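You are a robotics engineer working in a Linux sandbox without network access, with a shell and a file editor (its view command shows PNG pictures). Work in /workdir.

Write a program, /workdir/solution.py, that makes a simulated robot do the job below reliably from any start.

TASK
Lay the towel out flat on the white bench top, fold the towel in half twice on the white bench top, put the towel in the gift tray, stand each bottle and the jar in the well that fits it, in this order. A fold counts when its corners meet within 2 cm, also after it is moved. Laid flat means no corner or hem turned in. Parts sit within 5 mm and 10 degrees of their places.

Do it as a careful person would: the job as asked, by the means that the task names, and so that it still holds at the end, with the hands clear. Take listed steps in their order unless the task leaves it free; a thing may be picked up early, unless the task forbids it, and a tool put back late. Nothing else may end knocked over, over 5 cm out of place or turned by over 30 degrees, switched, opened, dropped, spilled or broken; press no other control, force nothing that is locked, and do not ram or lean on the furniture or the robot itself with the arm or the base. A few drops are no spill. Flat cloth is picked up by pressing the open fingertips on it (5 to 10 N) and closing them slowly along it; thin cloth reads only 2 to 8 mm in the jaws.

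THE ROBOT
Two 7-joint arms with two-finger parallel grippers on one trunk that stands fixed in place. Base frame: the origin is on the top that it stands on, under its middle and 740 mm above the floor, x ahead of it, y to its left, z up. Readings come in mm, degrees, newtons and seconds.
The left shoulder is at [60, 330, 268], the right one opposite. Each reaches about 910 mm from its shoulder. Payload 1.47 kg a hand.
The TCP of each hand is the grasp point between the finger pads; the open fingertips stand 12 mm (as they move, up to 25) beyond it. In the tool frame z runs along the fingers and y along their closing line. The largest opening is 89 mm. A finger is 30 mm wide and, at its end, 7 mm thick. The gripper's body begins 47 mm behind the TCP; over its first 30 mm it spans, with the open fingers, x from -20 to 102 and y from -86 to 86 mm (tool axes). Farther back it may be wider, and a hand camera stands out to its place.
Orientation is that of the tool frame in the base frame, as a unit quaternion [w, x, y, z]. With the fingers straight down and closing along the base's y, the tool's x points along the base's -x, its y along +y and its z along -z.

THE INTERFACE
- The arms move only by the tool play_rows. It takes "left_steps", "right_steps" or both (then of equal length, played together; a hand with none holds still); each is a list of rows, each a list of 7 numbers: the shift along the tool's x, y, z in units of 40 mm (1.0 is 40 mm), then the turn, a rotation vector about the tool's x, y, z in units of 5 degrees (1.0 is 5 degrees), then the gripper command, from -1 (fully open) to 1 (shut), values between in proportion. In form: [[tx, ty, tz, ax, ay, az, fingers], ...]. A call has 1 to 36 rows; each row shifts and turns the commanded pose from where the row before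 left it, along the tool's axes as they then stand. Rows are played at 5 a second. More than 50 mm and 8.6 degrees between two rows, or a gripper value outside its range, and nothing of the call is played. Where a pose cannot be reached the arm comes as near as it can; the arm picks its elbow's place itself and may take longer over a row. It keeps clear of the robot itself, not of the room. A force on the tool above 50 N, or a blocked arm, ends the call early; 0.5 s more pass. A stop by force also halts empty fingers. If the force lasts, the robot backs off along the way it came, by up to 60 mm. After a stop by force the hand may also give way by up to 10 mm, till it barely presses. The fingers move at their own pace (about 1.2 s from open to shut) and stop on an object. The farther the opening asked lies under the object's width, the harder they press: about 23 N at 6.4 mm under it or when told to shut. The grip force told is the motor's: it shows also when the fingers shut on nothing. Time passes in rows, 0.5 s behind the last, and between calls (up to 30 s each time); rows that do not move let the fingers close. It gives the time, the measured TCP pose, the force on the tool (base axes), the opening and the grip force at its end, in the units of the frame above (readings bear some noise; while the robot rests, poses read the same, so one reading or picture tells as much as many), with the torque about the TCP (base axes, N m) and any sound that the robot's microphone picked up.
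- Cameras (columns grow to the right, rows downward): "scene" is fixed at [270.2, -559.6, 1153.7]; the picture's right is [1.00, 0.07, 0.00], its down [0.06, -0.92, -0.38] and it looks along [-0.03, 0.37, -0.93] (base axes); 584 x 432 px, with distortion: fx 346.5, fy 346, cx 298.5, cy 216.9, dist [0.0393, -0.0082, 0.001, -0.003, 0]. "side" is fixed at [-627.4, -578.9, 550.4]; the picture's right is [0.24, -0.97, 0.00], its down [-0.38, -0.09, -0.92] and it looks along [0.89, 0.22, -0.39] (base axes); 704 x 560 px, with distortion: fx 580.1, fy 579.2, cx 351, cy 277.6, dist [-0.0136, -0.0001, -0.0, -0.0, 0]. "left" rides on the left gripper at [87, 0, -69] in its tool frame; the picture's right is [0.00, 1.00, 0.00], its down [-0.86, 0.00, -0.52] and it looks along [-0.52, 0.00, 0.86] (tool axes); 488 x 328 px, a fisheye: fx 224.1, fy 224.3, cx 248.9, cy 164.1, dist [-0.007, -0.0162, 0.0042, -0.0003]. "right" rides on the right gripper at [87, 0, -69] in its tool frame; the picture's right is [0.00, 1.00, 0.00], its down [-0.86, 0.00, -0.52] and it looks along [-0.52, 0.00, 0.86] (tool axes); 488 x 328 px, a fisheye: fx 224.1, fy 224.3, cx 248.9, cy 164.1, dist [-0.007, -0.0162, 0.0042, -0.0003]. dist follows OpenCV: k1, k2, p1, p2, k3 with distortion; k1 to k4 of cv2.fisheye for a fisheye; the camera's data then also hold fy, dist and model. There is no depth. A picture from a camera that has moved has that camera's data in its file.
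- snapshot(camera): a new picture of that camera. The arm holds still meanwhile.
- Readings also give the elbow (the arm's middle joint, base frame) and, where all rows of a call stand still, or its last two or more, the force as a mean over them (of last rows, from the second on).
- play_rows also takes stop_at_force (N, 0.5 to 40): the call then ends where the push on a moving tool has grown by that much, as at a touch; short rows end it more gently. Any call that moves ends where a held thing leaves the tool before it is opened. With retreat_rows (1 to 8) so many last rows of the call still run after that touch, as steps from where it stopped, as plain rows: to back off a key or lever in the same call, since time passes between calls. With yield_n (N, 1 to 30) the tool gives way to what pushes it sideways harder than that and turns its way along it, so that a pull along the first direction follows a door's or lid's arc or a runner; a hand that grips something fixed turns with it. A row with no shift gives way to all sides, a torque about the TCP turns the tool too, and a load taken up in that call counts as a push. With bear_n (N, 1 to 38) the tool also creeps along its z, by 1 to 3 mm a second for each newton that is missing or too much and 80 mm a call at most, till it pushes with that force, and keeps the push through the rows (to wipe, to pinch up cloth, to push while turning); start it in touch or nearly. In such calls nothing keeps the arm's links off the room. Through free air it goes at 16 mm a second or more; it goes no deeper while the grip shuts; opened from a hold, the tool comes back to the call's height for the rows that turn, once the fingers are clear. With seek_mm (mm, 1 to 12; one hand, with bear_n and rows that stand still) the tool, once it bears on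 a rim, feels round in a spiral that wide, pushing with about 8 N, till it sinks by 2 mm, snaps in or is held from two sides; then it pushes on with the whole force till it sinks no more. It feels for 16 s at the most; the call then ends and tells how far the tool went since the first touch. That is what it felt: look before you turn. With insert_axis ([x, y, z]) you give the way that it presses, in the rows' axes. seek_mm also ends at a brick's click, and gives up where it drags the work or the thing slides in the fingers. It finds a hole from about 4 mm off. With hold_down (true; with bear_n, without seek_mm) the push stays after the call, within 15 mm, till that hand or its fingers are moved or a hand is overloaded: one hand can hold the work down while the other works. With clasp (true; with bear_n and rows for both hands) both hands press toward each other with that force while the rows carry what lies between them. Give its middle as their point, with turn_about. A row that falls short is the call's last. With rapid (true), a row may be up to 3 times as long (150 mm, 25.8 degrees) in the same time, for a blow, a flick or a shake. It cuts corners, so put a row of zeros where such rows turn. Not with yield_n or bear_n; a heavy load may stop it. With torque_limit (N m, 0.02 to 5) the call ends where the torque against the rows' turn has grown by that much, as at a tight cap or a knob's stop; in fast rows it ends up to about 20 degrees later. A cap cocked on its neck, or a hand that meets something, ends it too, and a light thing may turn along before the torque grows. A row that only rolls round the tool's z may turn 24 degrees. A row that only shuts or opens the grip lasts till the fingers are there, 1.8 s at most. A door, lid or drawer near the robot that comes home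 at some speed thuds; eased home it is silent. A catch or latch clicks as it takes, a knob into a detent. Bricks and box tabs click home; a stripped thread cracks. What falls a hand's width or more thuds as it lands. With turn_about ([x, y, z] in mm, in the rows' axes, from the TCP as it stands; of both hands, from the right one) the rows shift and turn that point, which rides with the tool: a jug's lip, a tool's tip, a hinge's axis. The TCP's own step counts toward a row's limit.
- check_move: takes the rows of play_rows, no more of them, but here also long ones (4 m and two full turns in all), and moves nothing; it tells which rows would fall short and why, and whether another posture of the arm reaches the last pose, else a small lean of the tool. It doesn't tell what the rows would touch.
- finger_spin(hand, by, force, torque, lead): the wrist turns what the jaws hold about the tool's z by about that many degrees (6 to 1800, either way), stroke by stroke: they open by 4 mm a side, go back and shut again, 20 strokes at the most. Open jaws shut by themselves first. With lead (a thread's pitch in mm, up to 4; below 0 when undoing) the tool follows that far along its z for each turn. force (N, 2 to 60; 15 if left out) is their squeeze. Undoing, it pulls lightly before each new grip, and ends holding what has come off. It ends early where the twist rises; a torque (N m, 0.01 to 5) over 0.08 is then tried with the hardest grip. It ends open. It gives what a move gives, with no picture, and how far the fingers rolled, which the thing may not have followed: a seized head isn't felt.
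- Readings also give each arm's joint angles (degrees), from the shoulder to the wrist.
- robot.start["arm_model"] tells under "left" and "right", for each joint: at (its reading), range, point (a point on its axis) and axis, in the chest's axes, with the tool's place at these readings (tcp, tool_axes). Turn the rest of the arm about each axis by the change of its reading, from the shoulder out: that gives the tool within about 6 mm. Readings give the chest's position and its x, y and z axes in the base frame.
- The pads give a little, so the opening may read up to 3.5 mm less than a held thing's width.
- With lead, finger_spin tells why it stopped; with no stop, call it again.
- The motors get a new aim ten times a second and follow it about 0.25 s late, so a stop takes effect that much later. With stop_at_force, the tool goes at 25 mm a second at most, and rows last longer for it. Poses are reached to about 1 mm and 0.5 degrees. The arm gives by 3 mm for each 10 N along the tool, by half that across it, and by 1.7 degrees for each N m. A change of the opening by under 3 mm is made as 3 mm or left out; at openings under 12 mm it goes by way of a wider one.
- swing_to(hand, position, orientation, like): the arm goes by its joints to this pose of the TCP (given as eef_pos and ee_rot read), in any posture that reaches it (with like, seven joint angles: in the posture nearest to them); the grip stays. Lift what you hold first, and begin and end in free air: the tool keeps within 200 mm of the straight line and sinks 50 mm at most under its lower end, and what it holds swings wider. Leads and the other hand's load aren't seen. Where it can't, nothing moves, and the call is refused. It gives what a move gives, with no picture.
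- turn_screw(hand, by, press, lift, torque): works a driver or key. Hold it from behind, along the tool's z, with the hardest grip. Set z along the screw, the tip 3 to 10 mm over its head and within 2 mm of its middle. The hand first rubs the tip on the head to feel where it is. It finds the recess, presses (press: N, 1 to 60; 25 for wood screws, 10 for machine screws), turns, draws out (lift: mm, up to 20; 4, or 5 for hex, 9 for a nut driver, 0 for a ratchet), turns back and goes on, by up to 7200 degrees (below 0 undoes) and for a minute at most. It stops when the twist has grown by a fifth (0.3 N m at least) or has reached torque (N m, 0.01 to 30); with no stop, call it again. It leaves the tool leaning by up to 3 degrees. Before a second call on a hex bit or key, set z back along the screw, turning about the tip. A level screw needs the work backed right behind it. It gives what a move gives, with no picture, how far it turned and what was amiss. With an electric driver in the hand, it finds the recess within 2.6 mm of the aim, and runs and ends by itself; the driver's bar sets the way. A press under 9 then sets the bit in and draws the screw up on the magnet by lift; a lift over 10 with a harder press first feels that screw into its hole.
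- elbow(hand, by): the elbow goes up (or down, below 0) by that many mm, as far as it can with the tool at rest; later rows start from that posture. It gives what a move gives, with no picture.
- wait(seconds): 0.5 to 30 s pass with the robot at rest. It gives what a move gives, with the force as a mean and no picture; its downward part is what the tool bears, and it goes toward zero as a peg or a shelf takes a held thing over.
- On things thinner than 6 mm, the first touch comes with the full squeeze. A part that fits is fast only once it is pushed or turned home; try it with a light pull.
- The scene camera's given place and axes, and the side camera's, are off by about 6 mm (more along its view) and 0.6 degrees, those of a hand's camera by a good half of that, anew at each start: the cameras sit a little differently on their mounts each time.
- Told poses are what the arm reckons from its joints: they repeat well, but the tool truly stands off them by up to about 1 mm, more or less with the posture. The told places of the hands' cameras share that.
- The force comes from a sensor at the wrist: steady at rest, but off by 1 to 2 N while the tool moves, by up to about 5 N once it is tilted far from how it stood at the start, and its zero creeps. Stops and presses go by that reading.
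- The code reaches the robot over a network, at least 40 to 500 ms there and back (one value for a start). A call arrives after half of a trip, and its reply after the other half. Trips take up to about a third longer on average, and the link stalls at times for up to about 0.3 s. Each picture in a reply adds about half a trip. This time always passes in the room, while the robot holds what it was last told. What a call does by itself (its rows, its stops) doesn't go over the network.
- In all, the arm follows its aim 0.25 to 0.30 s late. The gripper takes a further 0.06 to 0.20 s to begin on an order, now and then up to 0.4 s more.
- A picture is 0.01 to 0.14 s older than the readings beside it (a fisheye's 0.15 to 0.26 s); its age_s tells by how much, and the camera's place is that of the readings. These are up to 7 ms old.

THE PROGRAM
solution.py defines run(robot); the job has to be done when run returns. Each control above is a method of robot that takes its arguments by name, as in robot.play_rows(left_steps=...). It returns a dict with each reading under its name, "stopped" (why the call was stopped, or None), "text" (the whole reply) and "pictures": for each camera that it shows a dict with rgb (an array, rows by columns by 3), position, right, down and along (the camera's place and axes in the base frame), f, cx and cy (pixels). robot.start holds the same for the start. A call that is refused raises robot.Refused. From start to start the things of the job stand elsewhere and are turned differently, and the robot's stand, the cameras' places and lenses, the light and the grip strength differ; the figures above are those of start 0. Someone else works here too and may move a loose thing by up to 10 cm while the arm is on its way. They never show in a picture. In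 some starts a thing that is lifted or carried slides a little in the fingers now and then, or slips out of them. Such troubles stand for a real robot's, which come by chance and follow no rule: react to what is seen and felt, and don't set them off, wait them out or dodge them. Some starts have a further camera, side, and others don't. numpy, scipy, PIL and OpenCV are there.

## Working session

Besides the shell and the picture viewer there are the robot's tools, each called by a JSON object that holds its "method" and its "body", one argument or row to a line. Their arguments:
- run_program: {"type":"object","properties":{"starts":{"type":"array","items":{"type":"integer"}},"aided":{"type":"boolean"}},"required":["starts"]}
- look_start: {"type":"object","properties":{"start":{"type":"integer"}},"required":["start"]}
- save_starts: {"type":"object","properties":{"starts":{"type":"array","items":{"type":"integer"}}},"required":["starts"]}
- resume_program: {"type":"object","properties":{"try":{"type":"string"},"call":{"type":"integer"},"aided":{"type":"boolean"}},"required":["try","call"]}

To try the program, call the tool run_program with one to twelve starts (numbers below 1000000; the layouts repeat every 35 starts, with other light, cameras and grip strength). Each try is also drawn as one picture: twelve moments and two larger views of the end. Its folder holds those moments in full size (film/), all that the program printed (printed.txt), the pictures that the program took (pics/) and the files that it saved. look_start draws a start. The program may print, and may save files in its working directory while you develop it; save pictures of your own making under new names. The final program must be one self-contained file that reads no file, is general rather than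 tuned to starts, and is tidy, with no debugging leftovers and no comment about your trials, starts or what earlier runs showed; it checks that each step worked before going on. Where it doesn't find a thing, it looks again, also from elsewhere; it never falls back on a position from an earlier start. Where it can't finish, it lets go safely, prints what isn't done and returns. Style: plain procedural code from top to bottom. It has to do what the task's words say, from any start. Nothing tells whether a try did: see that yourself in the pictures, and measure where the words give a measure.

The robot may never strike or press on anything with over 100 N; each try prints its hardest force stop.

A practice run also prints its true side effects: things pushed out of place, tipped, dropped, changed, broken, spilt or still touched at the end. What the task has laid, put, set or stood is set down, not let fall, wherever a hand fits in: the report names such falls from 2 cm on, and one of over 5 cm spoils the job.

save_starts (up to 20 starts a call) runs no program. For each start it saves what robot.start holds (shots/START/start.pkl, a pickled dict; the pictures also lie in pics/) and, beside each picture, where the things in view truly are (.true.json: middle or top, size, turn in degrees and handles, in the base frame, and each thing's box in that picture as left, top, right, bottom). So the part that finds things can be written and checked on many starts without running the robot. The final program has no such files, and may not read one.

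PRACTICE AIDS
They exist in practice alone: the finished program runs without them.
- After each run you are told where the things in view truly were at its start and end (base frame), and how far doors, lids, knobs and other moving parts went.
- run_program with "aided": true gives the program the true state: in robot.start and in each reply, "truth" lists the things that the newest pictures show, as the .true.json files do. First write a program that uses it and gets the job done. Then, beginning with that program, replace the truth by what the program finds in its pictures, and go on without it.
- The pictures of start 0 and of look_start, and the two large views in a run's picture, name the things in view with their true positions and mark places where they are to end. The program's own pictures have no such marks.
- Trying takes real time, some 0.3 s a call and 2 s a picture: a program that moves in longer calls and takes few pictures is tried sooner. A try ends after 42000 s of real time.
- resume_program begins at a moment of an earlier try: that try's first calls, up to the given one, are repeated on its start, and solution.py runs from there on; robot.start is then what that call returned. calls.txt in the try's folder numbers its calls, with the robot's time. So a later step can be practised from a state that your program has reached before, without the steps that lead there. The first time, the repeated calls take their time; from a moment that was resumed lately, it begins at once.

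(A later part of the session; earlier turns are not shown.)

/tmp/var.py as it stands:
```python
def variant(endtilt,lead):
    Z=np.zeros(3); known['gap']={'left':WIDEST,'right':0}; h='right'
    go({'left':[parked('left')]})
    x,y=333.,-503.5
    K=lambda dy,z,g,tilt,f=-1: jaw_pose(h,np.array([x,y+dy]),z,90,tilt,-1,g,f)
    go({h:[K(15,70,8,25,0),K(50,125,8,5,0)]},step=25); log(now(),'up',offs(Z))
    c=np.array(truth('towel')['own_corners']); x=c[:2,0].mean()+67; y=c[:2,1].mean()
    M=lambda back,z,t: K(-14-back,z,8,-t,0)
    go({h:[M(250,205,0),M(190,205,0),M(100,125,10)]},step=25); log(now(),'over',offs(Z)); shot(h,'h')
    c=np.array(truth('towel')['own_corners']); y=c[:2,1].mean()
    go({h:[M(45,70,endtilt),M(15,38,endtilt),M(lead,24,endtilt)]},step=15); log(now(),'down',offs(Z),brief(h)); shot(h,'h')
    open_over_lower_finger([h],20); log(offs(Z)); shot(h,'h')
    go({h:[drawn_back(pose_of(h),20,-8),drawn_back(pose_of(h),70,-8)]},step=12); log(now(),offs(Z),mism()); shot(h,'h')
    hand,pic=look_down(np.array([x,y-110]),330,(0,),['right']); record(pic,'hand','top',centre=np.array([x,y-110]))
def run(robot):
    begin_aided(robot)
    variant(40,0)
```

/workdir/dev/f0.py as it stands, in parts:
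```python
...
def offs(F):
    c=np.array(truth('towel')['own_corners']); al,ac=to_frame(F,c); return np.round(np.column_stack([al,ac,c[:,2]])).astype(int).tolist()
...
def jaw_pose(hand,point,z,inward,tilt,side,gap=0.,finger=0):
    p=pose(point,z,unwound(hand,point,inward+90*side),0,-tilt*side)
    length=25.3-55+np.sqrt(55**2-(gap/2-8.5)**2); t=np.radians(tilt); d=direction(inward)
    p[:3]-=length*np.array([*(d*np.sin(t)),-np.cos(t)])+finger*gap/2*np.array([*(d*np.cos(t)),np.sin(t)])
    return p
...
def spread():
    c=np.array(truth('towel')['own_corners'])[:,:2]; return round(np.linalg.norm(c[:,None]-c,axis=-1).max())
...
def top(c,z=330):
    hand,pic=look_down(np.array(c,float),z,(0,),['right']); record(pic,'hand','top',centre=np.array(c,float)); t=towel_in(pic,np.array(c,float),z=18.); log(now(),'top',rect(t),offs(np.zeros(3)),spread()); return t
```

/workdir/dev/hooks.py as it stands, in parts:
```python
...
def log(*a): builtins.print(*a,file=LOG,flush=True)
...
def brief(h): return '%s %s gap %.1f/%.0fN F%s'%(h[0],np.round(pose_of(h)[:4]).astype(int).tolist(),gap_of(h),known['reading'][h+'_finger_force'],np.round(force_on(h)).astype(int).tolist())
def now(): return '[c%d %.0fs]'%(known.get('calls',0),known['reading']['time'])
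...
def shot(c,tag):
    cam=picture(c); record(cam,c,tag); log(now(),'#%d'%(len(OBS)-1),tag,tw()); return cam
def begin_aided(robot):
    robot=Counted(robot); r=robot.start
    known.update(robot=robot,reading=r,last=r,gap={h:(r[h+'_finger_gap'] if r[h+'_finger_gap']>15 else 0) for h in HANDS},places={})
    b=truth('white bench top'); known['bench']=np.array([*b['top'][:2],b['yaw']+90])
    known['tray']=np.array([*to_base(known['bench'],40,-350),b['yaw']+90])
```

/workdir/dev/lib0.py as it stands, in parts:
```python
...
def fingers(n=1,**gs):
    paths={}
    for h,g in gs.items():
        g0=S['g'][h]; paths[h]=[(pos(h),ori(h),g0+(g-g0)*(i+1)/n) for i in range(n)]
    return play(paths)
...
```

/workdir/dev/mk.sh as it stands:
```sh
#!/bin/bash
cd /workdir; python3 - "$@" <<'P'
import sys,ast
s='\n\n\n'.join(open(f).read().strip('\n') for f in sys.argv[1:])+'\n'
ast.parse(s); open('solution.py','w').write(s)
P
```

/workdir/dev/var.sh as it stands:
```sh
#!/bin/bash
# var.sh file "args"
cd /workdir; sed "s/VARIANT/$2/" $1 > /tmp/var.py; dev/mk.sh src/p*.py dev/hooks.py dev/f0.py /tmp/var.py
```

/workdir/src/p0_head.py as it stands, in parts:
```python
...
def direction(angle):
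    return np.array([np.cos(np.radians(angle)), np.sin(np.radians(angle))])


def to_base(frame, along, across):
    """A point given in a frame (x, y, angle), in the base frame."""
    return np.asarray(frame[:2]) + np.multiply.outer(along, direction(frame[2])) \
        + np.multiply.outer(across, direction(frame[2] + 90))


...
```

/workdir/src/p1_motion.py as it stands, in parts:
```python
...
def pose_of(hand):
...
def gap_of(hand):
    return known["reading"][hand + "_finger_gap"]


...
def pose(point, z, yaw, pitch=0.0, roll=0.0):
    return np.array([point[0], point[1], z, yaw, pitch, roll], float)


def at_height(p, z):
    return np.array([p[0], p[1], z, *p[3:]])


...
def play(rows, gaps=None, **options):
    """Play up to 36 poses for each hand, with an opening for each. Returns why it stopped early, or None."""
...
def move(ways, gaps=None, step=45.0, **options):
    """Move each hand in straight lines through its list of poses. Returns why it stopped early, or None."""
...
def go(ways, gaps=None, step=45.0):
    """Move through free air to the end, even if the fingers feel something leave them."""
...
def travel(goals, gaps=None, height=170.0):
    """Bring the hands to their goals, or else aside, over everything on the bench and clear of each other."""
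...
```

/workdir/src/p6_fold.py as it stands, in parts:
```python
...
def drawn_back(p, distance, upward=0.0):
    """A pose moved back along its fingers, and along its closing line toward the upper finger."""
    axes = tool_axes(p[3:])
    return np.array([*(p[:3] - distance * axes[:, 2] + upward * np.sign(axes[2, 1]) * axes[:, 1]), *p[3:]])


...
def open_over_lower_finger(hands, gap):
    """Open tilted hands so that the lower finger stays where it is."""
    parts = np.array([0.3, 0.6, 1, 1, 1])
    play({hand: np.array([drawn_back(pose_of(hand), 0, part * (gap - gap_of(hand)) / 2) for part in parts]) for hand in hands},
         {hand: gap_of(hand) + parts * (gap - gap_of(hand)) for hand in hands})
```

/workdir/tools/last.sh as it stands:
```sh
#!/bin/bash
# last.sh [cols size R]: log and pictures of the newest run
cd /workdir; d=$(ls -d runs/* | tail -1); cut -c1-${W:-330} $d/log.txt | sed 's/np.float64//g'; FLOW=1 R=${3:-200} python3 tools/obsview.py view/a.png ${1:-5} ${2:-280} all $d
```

{"method": "resume_program", "body": {
  "try": "042_start27",
  "call": 98,
  "aided": true
}}

```text
start 27: the program ran to its end; ended at 255 s after 8 calls; force stops 0; side effects: none; picture: runs/043_start27/film.png
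truly, at the start (base frame, mm): towel middle [295.0, -22.0, 19.0], its own corners [[291.0, -91.0, 3.0], [386.0, -9.0, 3.0], [184.0, 122.0, 3.0], [232.0, -136.0, 14.0]], 36% lying open; white bench top top [320.0, -250.0, 0.0], turned -90.0 degrees; tray top [328.0, -600.0, 5.0], turned -90.0 degrees; round conditioner bottle middle [305.0, -801.0, 44.0], turned -13.0 degrees; small shampoo bottle middle [417.0, -817.0, 51.0], turned -90.0 degrees; small mask jar middle [84.0, -781.0, 23.0], turned -1.0 degrees
truly, at the end (base frame, mm): towel middle [334.0, -296.0, 12.0], its own corners [[440.0, -243.0, 5.0], [439.0, -239.0, 11.0], [437.0, -239.0, 18.0], [433.0, -242.0, 27.0]], 26% lying open; white bench top top [320.0, -250.0, 0.0], turned -90.0 degrees; tray top [328.0, -600.0, 5.0], turned -90.0 degrees; round conditioner bottle middle [305.0, -801.0, 44.0], turned -13.0 degrees; small shampoo bottle middle [417.0, -817.0, 51.0], turned -90.0 degrees; small mask jar middle [84.0, -781.0, 23.0], turned -1.0 degrees; gift tray middle [360.0, -600.0, 13.0], turned -90.0 degrees
```

```bash
cd /workdir && tools/last.sh 1 300 160 | grep -v '^\[c[0-9]* [0-9]*s\] #'; tail -1 $(ls -d runs/* | tail -1)/calls.txt
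```

```text
r [328, -201, 27, 0] gap 89.1/0N F[0, 0, 3] [[265, -92, 5], [260, -94, 11], [261, -96, 19], [263, -101, 27]]
r [329, -300, 26, -97] gap 89.7/1N F[1, 1, 5] [[439, -243, 5], [438, -239, 11], [436, -239, 18], [431, -242, 27]]
[c8 254s] top [ 329.3 -299.3  214.2  138.7   -5.2] [[440, -243, 5], [439, -239, 11], [437, -239, 18], [433, -242, 27]] 7
106 254.5 s snapshot
```

```bash
cd /workdir && cat > dev/e26.py <<'E'
def variant(tilt,g,push,share,lift,sink=0):
    Z=np.zeros(3); h='right'; P=np.array([329.3,-299.3,-5.2]); e=to_base(P,0,-68); a=P[2]+90; low=7*np.sin(np.radians(tilt))+1.2
    J=lambda dx,z,g,t=tilt,f=-1: jaw_pose(h,e+dx*direction(a),z,a,t,-1,g,f)
    travel({h:J(-15,100,g)},{h:g},130); go({h:[J(-15,30,g),J(-12,low,g)]},step=15); go({h:[J(push,low,g)]},step=8); log('in',offs(Z)); shot(h,'h')
    gs=np.r_[np.linspace(g,0,10)[1:],0,0]; lag=np.maximum(np.r_[g,gs[:-1]],14); c,s=np.cos(np.radians(tilt)),np.sin(np.radians(tilt))
    rows=np.array([J(push+share*(g-q)*c,low+share*(g-q)*s*(1-sink),q) for q in lag])
    play({h:rows[:5]},{h:gs[:5]}); shot(h,'h'); play({h:rows[5:]},{h:gs[5:]}); log(now(),'shut',offs(Z),brief(h)); shot(h,'h')
    p=pose_of(h); go({h:[p+[0,5,lift/2,0,0,0],p+[0,5,lift,0,0,0]]},step=12); log('up',offs(Z),brief(h),spread()); shot(h,'h')
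    K=lambda y,z,t: jaw_pose(h,np.array([328.,y]),z,90,t,-1,14,0)
    go({h:[K(-450,lift+15,tilt),K(-540,lift+15,tilt)]},step=20); log('over',offs(Z),spread()); shot(h,'h')
    go({h:[K(-590,lift,tilt),K(-635,22,tilt)]},step=20); log('in',offs(Z),spread(),brief(h)); shot(h,'h')
    open_over_lower_finger([h],40); go({h:[drawn_back(pose_of(h),20,-5),drawn_back(pose_of(h),30,-5)+[0,0,30,0,0,0],at_height(pose_of(h),150)]},step=12); top((328,-600))
def run(robot):
    begin_aided(robot)
    variant(VARIANT)
E
dev/var.sh dev/e26.py "38,55,12,0.3,60"
```

```text
(no output)
```

{"method": "resume_program", "body": {
  "try": "043_start27",
  "call": 106,
  "aided": true
}}

```text
start 27: the program ran to its end; ended at 281 s after 18 calls; force stops 0; side effects: none; picture: runs/044_start27/film.png
truly, at the start (base frame, mm): towel middle [295.0, -22.0, 19.0], its own corners [[291.0, -91.0, 3.0], [386.0, -9.0, 3.0], [184.0, 122.0, 3.0], [232.0, -136.0, 14.0]], 36% lying open; white bench top top [320.0, -250.0, 0.0], turned -90.0 degrees; tray top [328.0, -600.0, 5.0], turned -90.0 degrees; round conditioner bottle middle [305.0, -801.0, 44.0], turned -13.0 degrees; small shampoo bottle middle [417.0, -817.0, 51.0], turned -90.0 degrees; small mask jar middle [84.0, -781.0, 23.0], turned -1.0 degrees
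truly, at the end (base frame, mm): towel middle [332.0, -586.0, 18.0], its own corners [[426.0, -506.0, 26.0], [429.0, -515.0, 16.0], [430.0, -525.0, 23.0], [424.0, -530.0, 32.0]], 27% lying open; white bench top top [320.0, -250.0, 0.0], turned -90.0 degrees; tray top [328.0, -600.0, 5.0], turned -90.0 degrees; round conditioner bottle middle [305.0, -801.0, 44.0], turned -13.0 degrees; small shampoo bottle middle [417.0, -817.0, 51.0], turned -90.0 degrees; small mask jar middle [84.0, -781.0, 23.0], turned -1.0 degrees; gift tray middle [360.0, -600.0, 13.0], turned -90.0 degrees
```

```bash
cd /workdir && tools/last.sh 4 330 190 | grep -v '^\[c[0-9]* [0-9]*s\] #'
```

```text
in [[442, -243, 5], [441, -239, 11], [439, -239, 18], [434, -241, 27]]
[c7 265s] shut [[442, -246, 5], [441, -242, 11], [438, -242, 18], [430, -244, 27]] r [324, -355, 38, -5] gap 12.7/23N F[0, 0, 2]
up [[439, -267, 5], [437, -263, 11], [435, -262, 17], [428, -263, 26]] r [324, -350, 97, -5] gap 12.0/22N F[0, -1, -1] 12
over [[429, -429, 6], [429, -441, 10], [429, -445, 18], [422, -446, 28]] 18
in [[426, -506, 26], [429, -515, 16], [430, -525, 23], [423, -530, 32]] 24 r [328, -650, 43, 0] gap 12.3/22N F[0, 0, 2]
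[c18 281s] top [ 325.9 -586.9  215.5  158.5    3.7] [[426, -506, 26], [429, -515, 16], [430, -525, 23], [424, -530, 32]] 24
```

View /workdir/view/a.png

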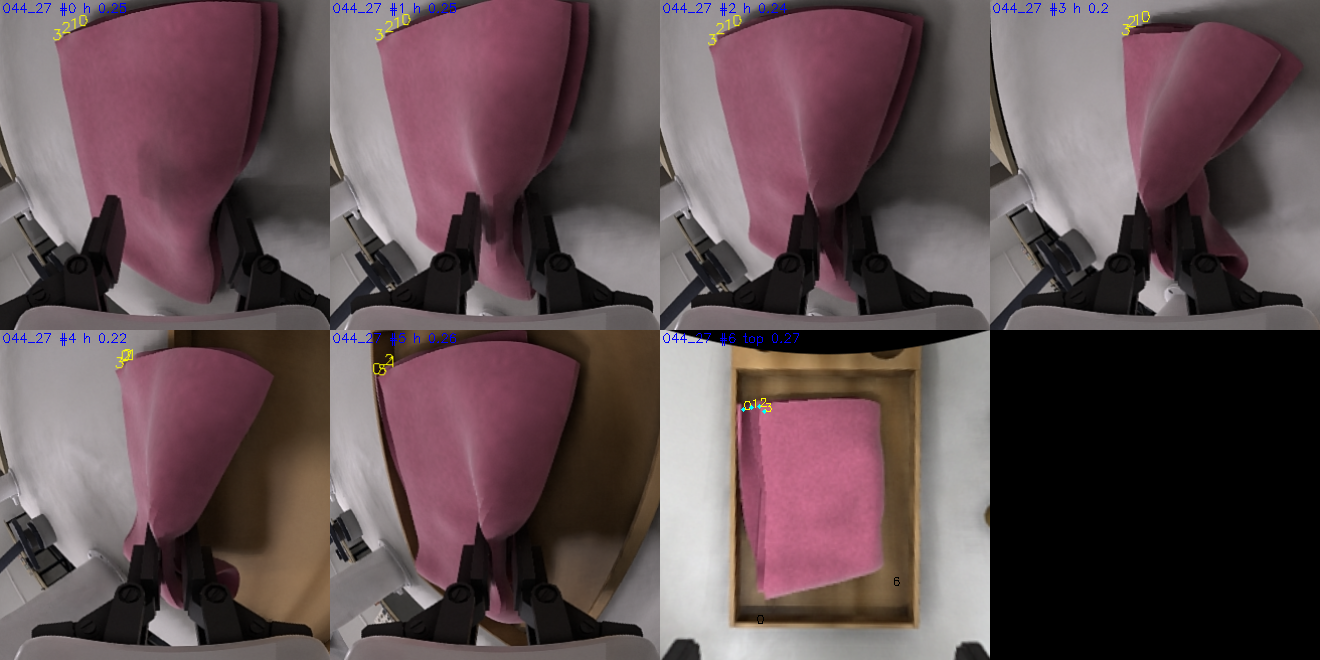

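```bash
cd /workdir
cat > dev/e27.py <<'E'
def variant(tilt,g,push,share,xg=329.):
    Z=np.zeros(3); h='right'; e=np.array([xg,-309.]); a=90; low=7*np.sin(np.radians(tilt))+1.2
    J=lambda dx,z,g,t=tilt,f=-1: jaw_pose(h,e+dx*direction(a),z,a,t,-1,g,f)
    travel({h:J(-15,100,g)},{h:g},130); go({h:[J(-15,30,g),J(-12,low,g)]},step=15); shot(h,'h'); go({h:[J(push,low,g)]},step=8); log('in',offs(Z)); shot(h,'h')
    gs=np.r_[np.linspace(g,0,10)[1:],0,0]; lag=np.maximum(np.r_[g,gs[:-1]],14); c,s=np.cos(np.radians(tilt)),np.sin(np.radians(tilt))
    rows=np.array([J(push+share*(g-q)*c,low+share*(g-q)*s,q) for q in lag])
    play({h:rows},{h:gs}); log(now(),'shut',offs(Z),brief(h)); shot(h,'h')
    go({h:[J(50,70,14),J(110,150,14),J(170,245,14)]},step=25); log('up',offs(Z),brief(h),spread()); shot(h,'h')
    K=lambda x,z,t=tilt: jaw_pose(h,np.array([x,-600.+xg-329]),z,180,t,-1,14,0)
    go({h:[K(300,255),K(222,245),K(222,245),K(222,245),K(222,212)]},step=30); log('over',offs(Z),spread()); shot(h,'h')
    for x,z in ((250,196),(290,178),(350,120),(412,45),(432,22)):
        go({h:[K(x,z)]},step=20); log((x,z),offs(Z),spread())
    shot(h,'h')
    open_over_lower_finger([h],40); go({h:[drawn_back(pose_of(h),25,-5),drawn_back(pose_of(h),35,-5)+[0,0,30,0,0,0],at_height(pose_of(h),150)]},step=12); top((328,-600))
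def run(robot):
    begin_aided(robot)
    variant(VARIANT)
E
dev/var.sh dev/e27.py "45,56,22,0.2"
```

```text
(no output)
```

{"method": "resume_program", "body": {
  "try": "042_start27",
  "call": 98,
  "aided": true
}}

```text
start 27: the program ran to its end; ended at 276 s after 21 calls; force stops 0; side effects: none; picture: runs/045_start27/film.png
truly, at the start (base frame, mm): towel middle [295.0, -22.0, 19.0], its own corners [[291.0, -91.0, 3.0], [386.0, -9.0, 3.0], [184.0, 122.0, 3.0], [232.0, -136.0, 14.0]], 36% lying open; white bench top top [320.0, -250.0, 0.0], turned -90.0 degrees; tray top [328.0, -600.0, 5.0], turned -90.0 degrees; round conditioner bottle middle [305.0, -801.0, 44.0], turned -13.0 degrees; small shampoo bottle middle [417.0, -817.0, 51.0], turned -90.0 degrees; small mask jar middle [84.0, -781.0, 23.0], turned -1.0 degrees
truly, at the end (base frame, mm): towel middle [360.0, -604.0, 18.0], its own corners [[238.0, -646.0, 12.0], [260.0, -674.0, 9.0], [261.0, -668.0, 20.0], [275.0, -671.0, 30.0]], 26% lying open; white bench top top [320.0, -250.0, 0.0], turned -90.0 degrees; tray top [333.0, -600.0, 5.0], turned -90.0 degrees; round conditioner bottle middle [305.0, -801.0, 44.0], turned -13.0 degrees; small shampoo bottle middle [417.0, -817.0, 51.0], turned -90.0 degrees; small mask jar middle [84.0, -781.0, 23.0], turned -1.0 degrees; gift tray middle [365.0, -600.0, 13.0], turned -90.0 degrees
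```

```bash
cd /workdir && tools/last.sh 4 330 190 | grep -v '^\[c[0-9]* [0-9]*s\] #'
```

```text
in [[265, -92, 5], [260, -94, 11], [261, -96, 19], [262, -101, 27]]
[c6 249s] shut [[265, -93, 5], [260, -95, 12], [261, -99, 18], [260, -113, 26]] r [329, -294, 36, 0] gap 12.7/23N F[0, -1, 1]
up [[283, -142, 35], [261, -130, 66], [258, -114, 83], [257, -104, 103]] r [327, -152, 267, 0] gap 12.7/23N F[0, -1, -1] 46
over [[223, -641, 9], [218, -668, 26], [202, -669, 43], [190, -671, 63]] 45
(250, 196) [[229, -644, 12], [250, -668, 13], [239, -666, 28], [224, -672, 49]] 32
(290, 178) [[228, -646, 12], [253, -672, 8], [249, -668, 19], [252, -670, 34]] 36
(350, 120) [[226, -648, 12], [249, -674, 9], [250, -670, 19], [263, -672, 29]] 44
(412, 45) [[226, -647, 12], [248, -674, 9], [249, -670, 20], [262, -672, 29]] 44
(432, 22) [[234, -646, 12], [257, -674, 9], [258, -668, 20], [272, -671, 30]] 45
[c21 275s] top [ 352.9 -604.1  225.7  145.4   -1.5] [[238, -646, 12], [260, -674, 9], [261, -668, 20], [275, -671, 30]] 45
```

View /workdir/view/a.png

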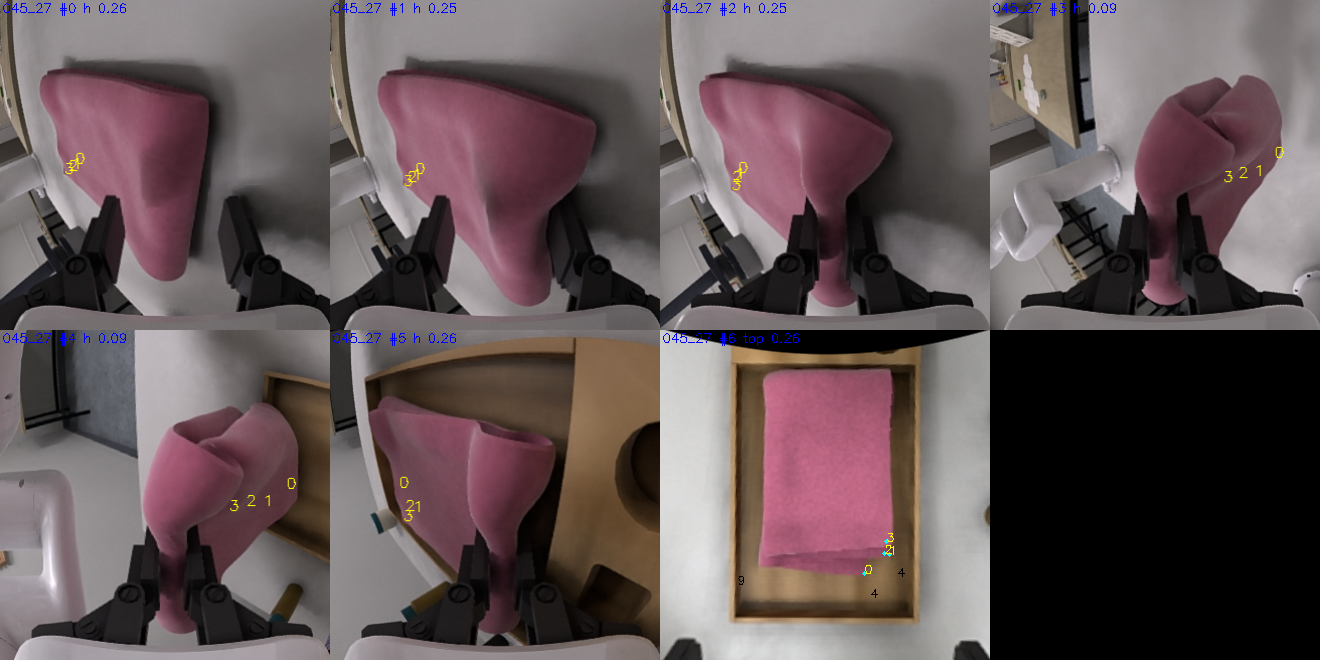

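```bash
cd /workdir
cat > dev/e28.py <<'E'
def variant(d,g,force,xg=329.):
    Z=np.zeros(3); h='right'; p=pose((xg,-96-d),30,90)
    travel({h:at_height(p,130)},{h:g},130); move({h:[at_height(p,55)]}); move({h:[at_height(p,36)]},step=10)
    gs=np.r_[np.full(4,g),np.linspace(g,0,14),0,0]
    log(play({h:np.tile(pose_of(h),(len(gs),1))},{h:gs},bear_n=force),now(),'shut',offs(Z),brief(h),spread()); shot(h,'h')
    p=pose_of(h); L=213-d
    go({h:[p+[0,-5,40,0,0,0]]},step=20); log('up',offs(Z),brief(h),spread()); shot(h,'h')
    go({h:[p+[0,-50,L+20,0,0,0]]},step=25); log('up',offs(Z),brief(h),spread()); shot(h,'h'); shot('side','s')
    K=lambda x,z: pose((x,-600.-(xg-329)),z,0)
    x1=328+107-d
    go({h:[K(x1-L+20,p[2]+L+20)]*3},step=30); log('over',offs(Z),spread()); shot('side','s')
    for x,z in ((x1-L+40,L-30),(x1-L/2,L/2-5),(x1-15,25),(x1,10)):
        go({h:[K(x,p[2]+z)]},step=20); log((x,z),offs(Z),spread())
    shot(h,'h'); g0=gap_of(h)
    gs=np.r_[np.zeros(3),np.linspace(g0,g+6,12),g+6,g+6]
    log(play({h:np.tile(pose_of(h),(len(gs),1))},{h:gs},bear_n=5),'open',offs(Z),brief(h),spread()); shot(h,'h')
    go({h:[at_height(pose_of(h),150)]},step=20); top((328,-600))
def run(robot):
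    begin_aided(robot)
    variant(VARIANT)
E
dev/var.sh dev/e28.py "42,80,7"
```

```text
(no output)
```

{"method": "resume_program", "body": {
  "try": "042_start27",
  "call": 98,
  "aided": true
}}

```text
start 27: the program ran to its end; ended at 277 s after 22 calls; force stops 0; side effects: none; picture: runs/046_start27/film.png
truly, at the start (base frame, mm): towel middle [295.0, -22.0, 19.0], its own corners [[291.0, -91.0, 3.0], [386.0, -9.0, 3.0], [184.0, 122.0, 3.0], [232.0, -136.0, 14.0]], 36% lying open; white bench top top [320.0, -250.0, 0.0], turned -90.0 degrees; tray top [328.0, -600.0, 5.0], turned -90.0 degrees; round conditioner bottle middle [305.0, -801.0, 44.0], turned -13.0 degrees; small shampoo bottle middle [417.0, -817.0, 51.0], turned -90.0 degrees; small mask jar middle [84.0, -781.0, 23.0], turned -1.0 degrees
truly, at the end (base frame, mm): towel middle [335.0, -591.0, 18.0], its own corners [[440.0, -532.0, 9.0], [440.0, -530.0, 15.0], [440.0, -527.0, 23.0], [426.0, -523.0, 31.0]], 25% lying open; white bench top top [320.0, -250.0, 0.0], turned -90.0 degrees; tray top [328.0, -600.0, 5.0], turned -90.0 degrees; round conditioner bottle middle [305.0, -801.0, 44.0], turned -13.0 degrees; small shampoo bottle middle [417.0, -817.0, 51.0], turned -90.0 degrees; small mask jar middle [84.0, -781.0, 23.0], turned -1.0 degrees; gift tray middle [360.0, -600.0, 13.0], turned -90.0 degrees
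```

```bash
cd /workdir && tools/last.sh 4 330 190 | grep -v '^\[c[0-9]* [0-9]*s\] #'
```

```text
None [c4 251s] shut [[298, -88, 4], [293, -90, 10], [292, -93, 16], [292, -104, 28]] r [331, -136, 39, 90] gap 19.9/22N F[0, -1, 8] 17
up [[310, -93, 16], [307, -94, 21], [296, -97, 28], [291, -107, 36]] r [330, -143, 76, 90] gap 19.2/21N F[1, 0, -1] 24
up [[311, -136, 169], [308, -136, 175], [297, -140, 182], [292, -150, 191]] r [330, -186, 230, 90] gap 19.2/21N F[1, 0, -1] 24
over [[290, -580, 167], [290, -575, 172], [287, -566, 178], [275, -560, 186]] 25
(262, 141) [[313, -581, 119], [312, -576, 123], [309, -567, 130], [297, -561, 137]] 26
(307.5, 80.5) [[358, -580, 59], [357, -576, 63], [355, -567, 70], [342, -561, 77]] 25
(378, 25) [[428, -574, 9], [428, -571, 14], [427, -566, 20], [415, -559, 29]] 20
(393, 10) [[440, -566, 8], [440, -564, 14], [439, -561, 19], [427, -559, 29]] 15
None open [[441, -532, 9], [440, -531, 15], [439, -529, 25], [424, -525, 33]] r [393, -600, 34, 0] gap 86.8/1N F[1, 0, 2] 18
[c22 277s] top [ 333.5 -594.9  217.4  140.5    2. ] [[440, -532, 9], [440, -530, 15], [440, -527, 23], [426, -523, 31]] 17
```

View /workdir/view/a.png

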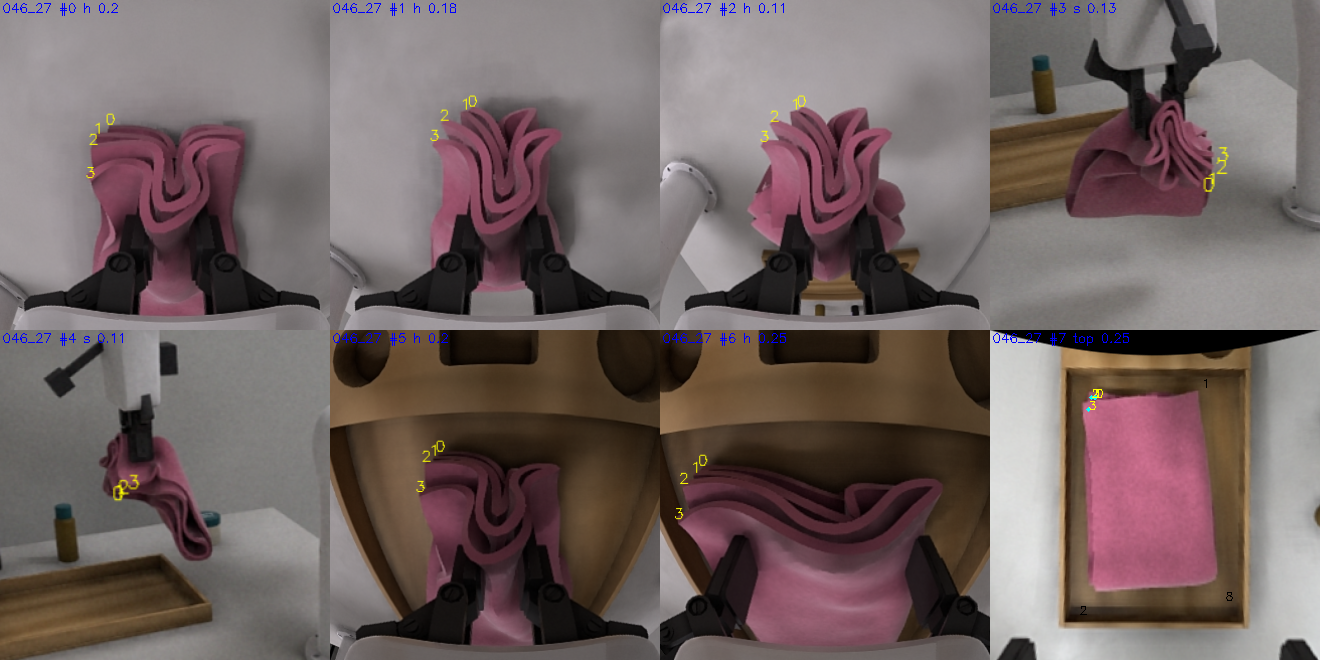

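```bash
cd /workdir && ls runs | tail -3
cat > dev/e28.py <<'E'
def variant(d,g,force,extra,xg=329.):
    Z=np.zeros(3); h='right'; p=pose((xg,-96-d),30,90)
    travel({h:at_height(p,130)},{h:g},130); move({h:[at_height(p,55)]}); move({h:[at_height(p,36)]},step=10)
    gs=np.r_[np.full(4,g),np.linspace(g,0,14),0,0]
    log(play({h:np.tile(pose_of(h),(len(gs),1))},{h:gs},bear_n=force),now(),'shut',offs(Z),brief(h),spread()); shot(h,'h')
    p=pose_of(h); L=213-d
    go({h:[p+[0,-5,40,0,0,0],p+[0,-20,L-10,0,0,0]]},step=25); log('up',offs(Z),brief(h),spread()); shot('side','s')
    K=lambda x,z: pose((x,-600.-(xg-329)),z,0)
    x1=328+107-d
    go({h:[K(x1-30,p[2]+L-10)]*2},step=30); log('over',offs(Z),spread()); shot('side','s')
    go({h:[K(x1-20,p[2]+L/2),K(x1,p[2]+10)]},step=20); log(offs(Z),spread())
    shot(h,'h'); g0=gap_of(h)
    gs=np.r_[np.zeros(3),np.linspace(g0,g+extra,12),g+extra,g+extra]
    log(play({h:np.tile(pose_of(h),(len(gs),1))},{h:gs},bear_n=5),'open',offs(Z),brief(h),spread()); shot(h,'h')
    go({h:[at_height(pose_of(h),150)]},step=20); top((328,-600))
def run(robot):
    begin_aided(robot)
    variant(VARIANT)
E
dev/var.sh dev/e28.py "85,76,7,0"
```

```text
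044_start27
045_start27
046_start27
```

{"method": "resume_program", "body": {
  "try": "042_start27",
  "call": 98,
  "aided": true
}}

```text
start 27: the program ran to its end; ended at 271 s after 16 calls; force stops 0; side effects: none; picture: runs/047_start27/film.png
truly, at the start (base frame, mm): towel middle [295.0, -22.0, 19.0], its own corners [[291.0, -91.0, 3.0], [386.0, -9.0, 3.0], [184.0, 122.0, 3.0], [232.0, -136.0, 14.0]], 36% lying open; white bench top top [320.0, -250.0, 0.0], turned -90.0 degrees; tray top [328.0, -600.0, 5.0], turned -90.0 degrees; round conditioner bottle middle [305.0, -801.0, 44.0], turned -13.0 degrees; small shampoo bottle middle [417.0, -817.0, 51.0], turned -90.0 degrees; small mask jar middle [84.0, -781.0, 23.0], turned -1.0 degrees
truly, at the end (base frame, mm): towel middle [334.0, -591.0, 21.0], its own corners [[400.0, -588.0, 8.0], [425.0, -525.0, 8.0], [430.0, -528.0, 13.0], [431.0, -530.0, 22.0]], 23% lying open; white bench top top [320.0, -250.0, 0.0], turned -90.0 degrees; tray top [328.0, -600.0, 5.0], turned -90.0 degrees; round conditioner bottle middle [305.0, -801.0, 44.0], turned -13.0 degrees; small shampoo bottle middle [417.0, -817.0, 51.0], turned -90.0 degrees; small mask jar middle [84.0, -781.0, 23.0], turned -1.0 degrees; gift tray middle [360.0, -600.0, 13.0], turned -90.0 degrees
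```

```bash
cd /workdir && tools/last.sh 6 260 190 | grep -v '^\[c[0-9]* [0-9]*s\] #'
```

```text
None [c4 251s] shut [[278, -100, 4], [274, -104, 10], [274, -106, 16], [272, -114, 24]] r [331, -180, 40, 90] gap 19.2/25N F[0, -1, 8] 15
up [[314, -118, 79], [300, -119, 87], [290, -121, 98], [284, -126, 111]] r [329, -202, 156, 90] gap 18.8/24N F[1, 0, -1] 31
over [[396, -594, 72], [398, -580, 79], [398, -566, 95], [395, -558, 110]] 36
[[407, -586, 7], [418, -540, 8], [417, -540, 15], [414, -541, 29]] 47
None open [[400, -588, 8], [423, -525, 8], [428, -528, 14], [427, -530, 23]] r [350, -599, 41, 0] gap 76.8/0N F[1, -1, 3] 67
[c16 271s] top [ 334.1 -593.   211.7  140.     0. ] [[400, -588, 8], [425, -525, 8], [430, -528, 13], [431, -530, 22]] 68
```

View /workdir/view/a.png

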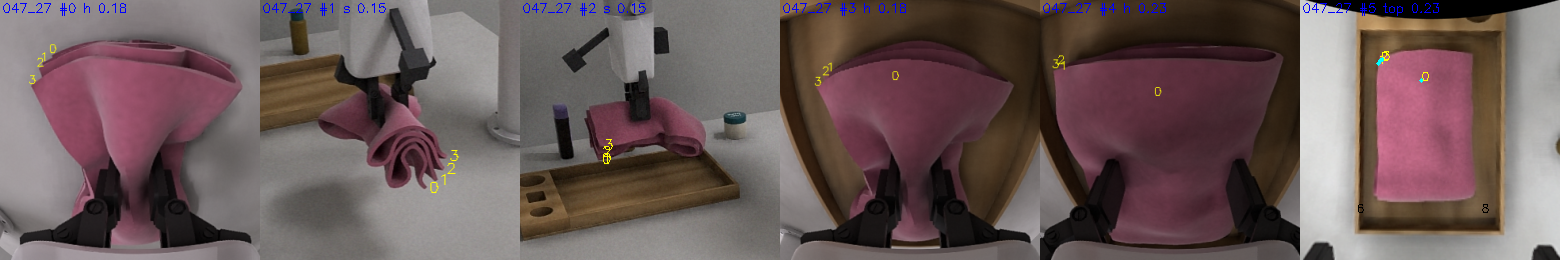

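```bash
cd /workdir && ls . src dev tools && wc -l src/*.py
```

```text
.:
dev
pics
runs
shots
solution.py
src
start0
tools
view

dev:
e1.py
e10.py
e11.py
e12.py
e13.py
e14.py
e15.py
e16.py
e17.py
e18.py
e19.py
e2.py
e20.py
e21.py
e22.py
e23.py
e24.py
e25.py
e26.py
e27.py
e28.py
e3.py
e4.py
e5.py
e6.py
e7.py
e8.py
e9.py
f0.py
h0.py
hooks.py
lib0.py
mk.sh
p6_twohand.py
var.sh
vis0.py

src:
p0_head.py
p1_motion.py
p2_vision.py
p3_towel_vision.py
p5_flatten.py
p6_fold.py

tools:
crop1.py
last.sh
mont.py
obsview.py
off.py
summ.py
summ2.py
vplane.py
   64 src/p0_head.py
  215 src/p1_motion.py
   76 src/p2_vision.py
  132 src/p3_towel_vision.py
  291 src/p5_flatten.py
   95 src/p6_fold.py
  873 total
```

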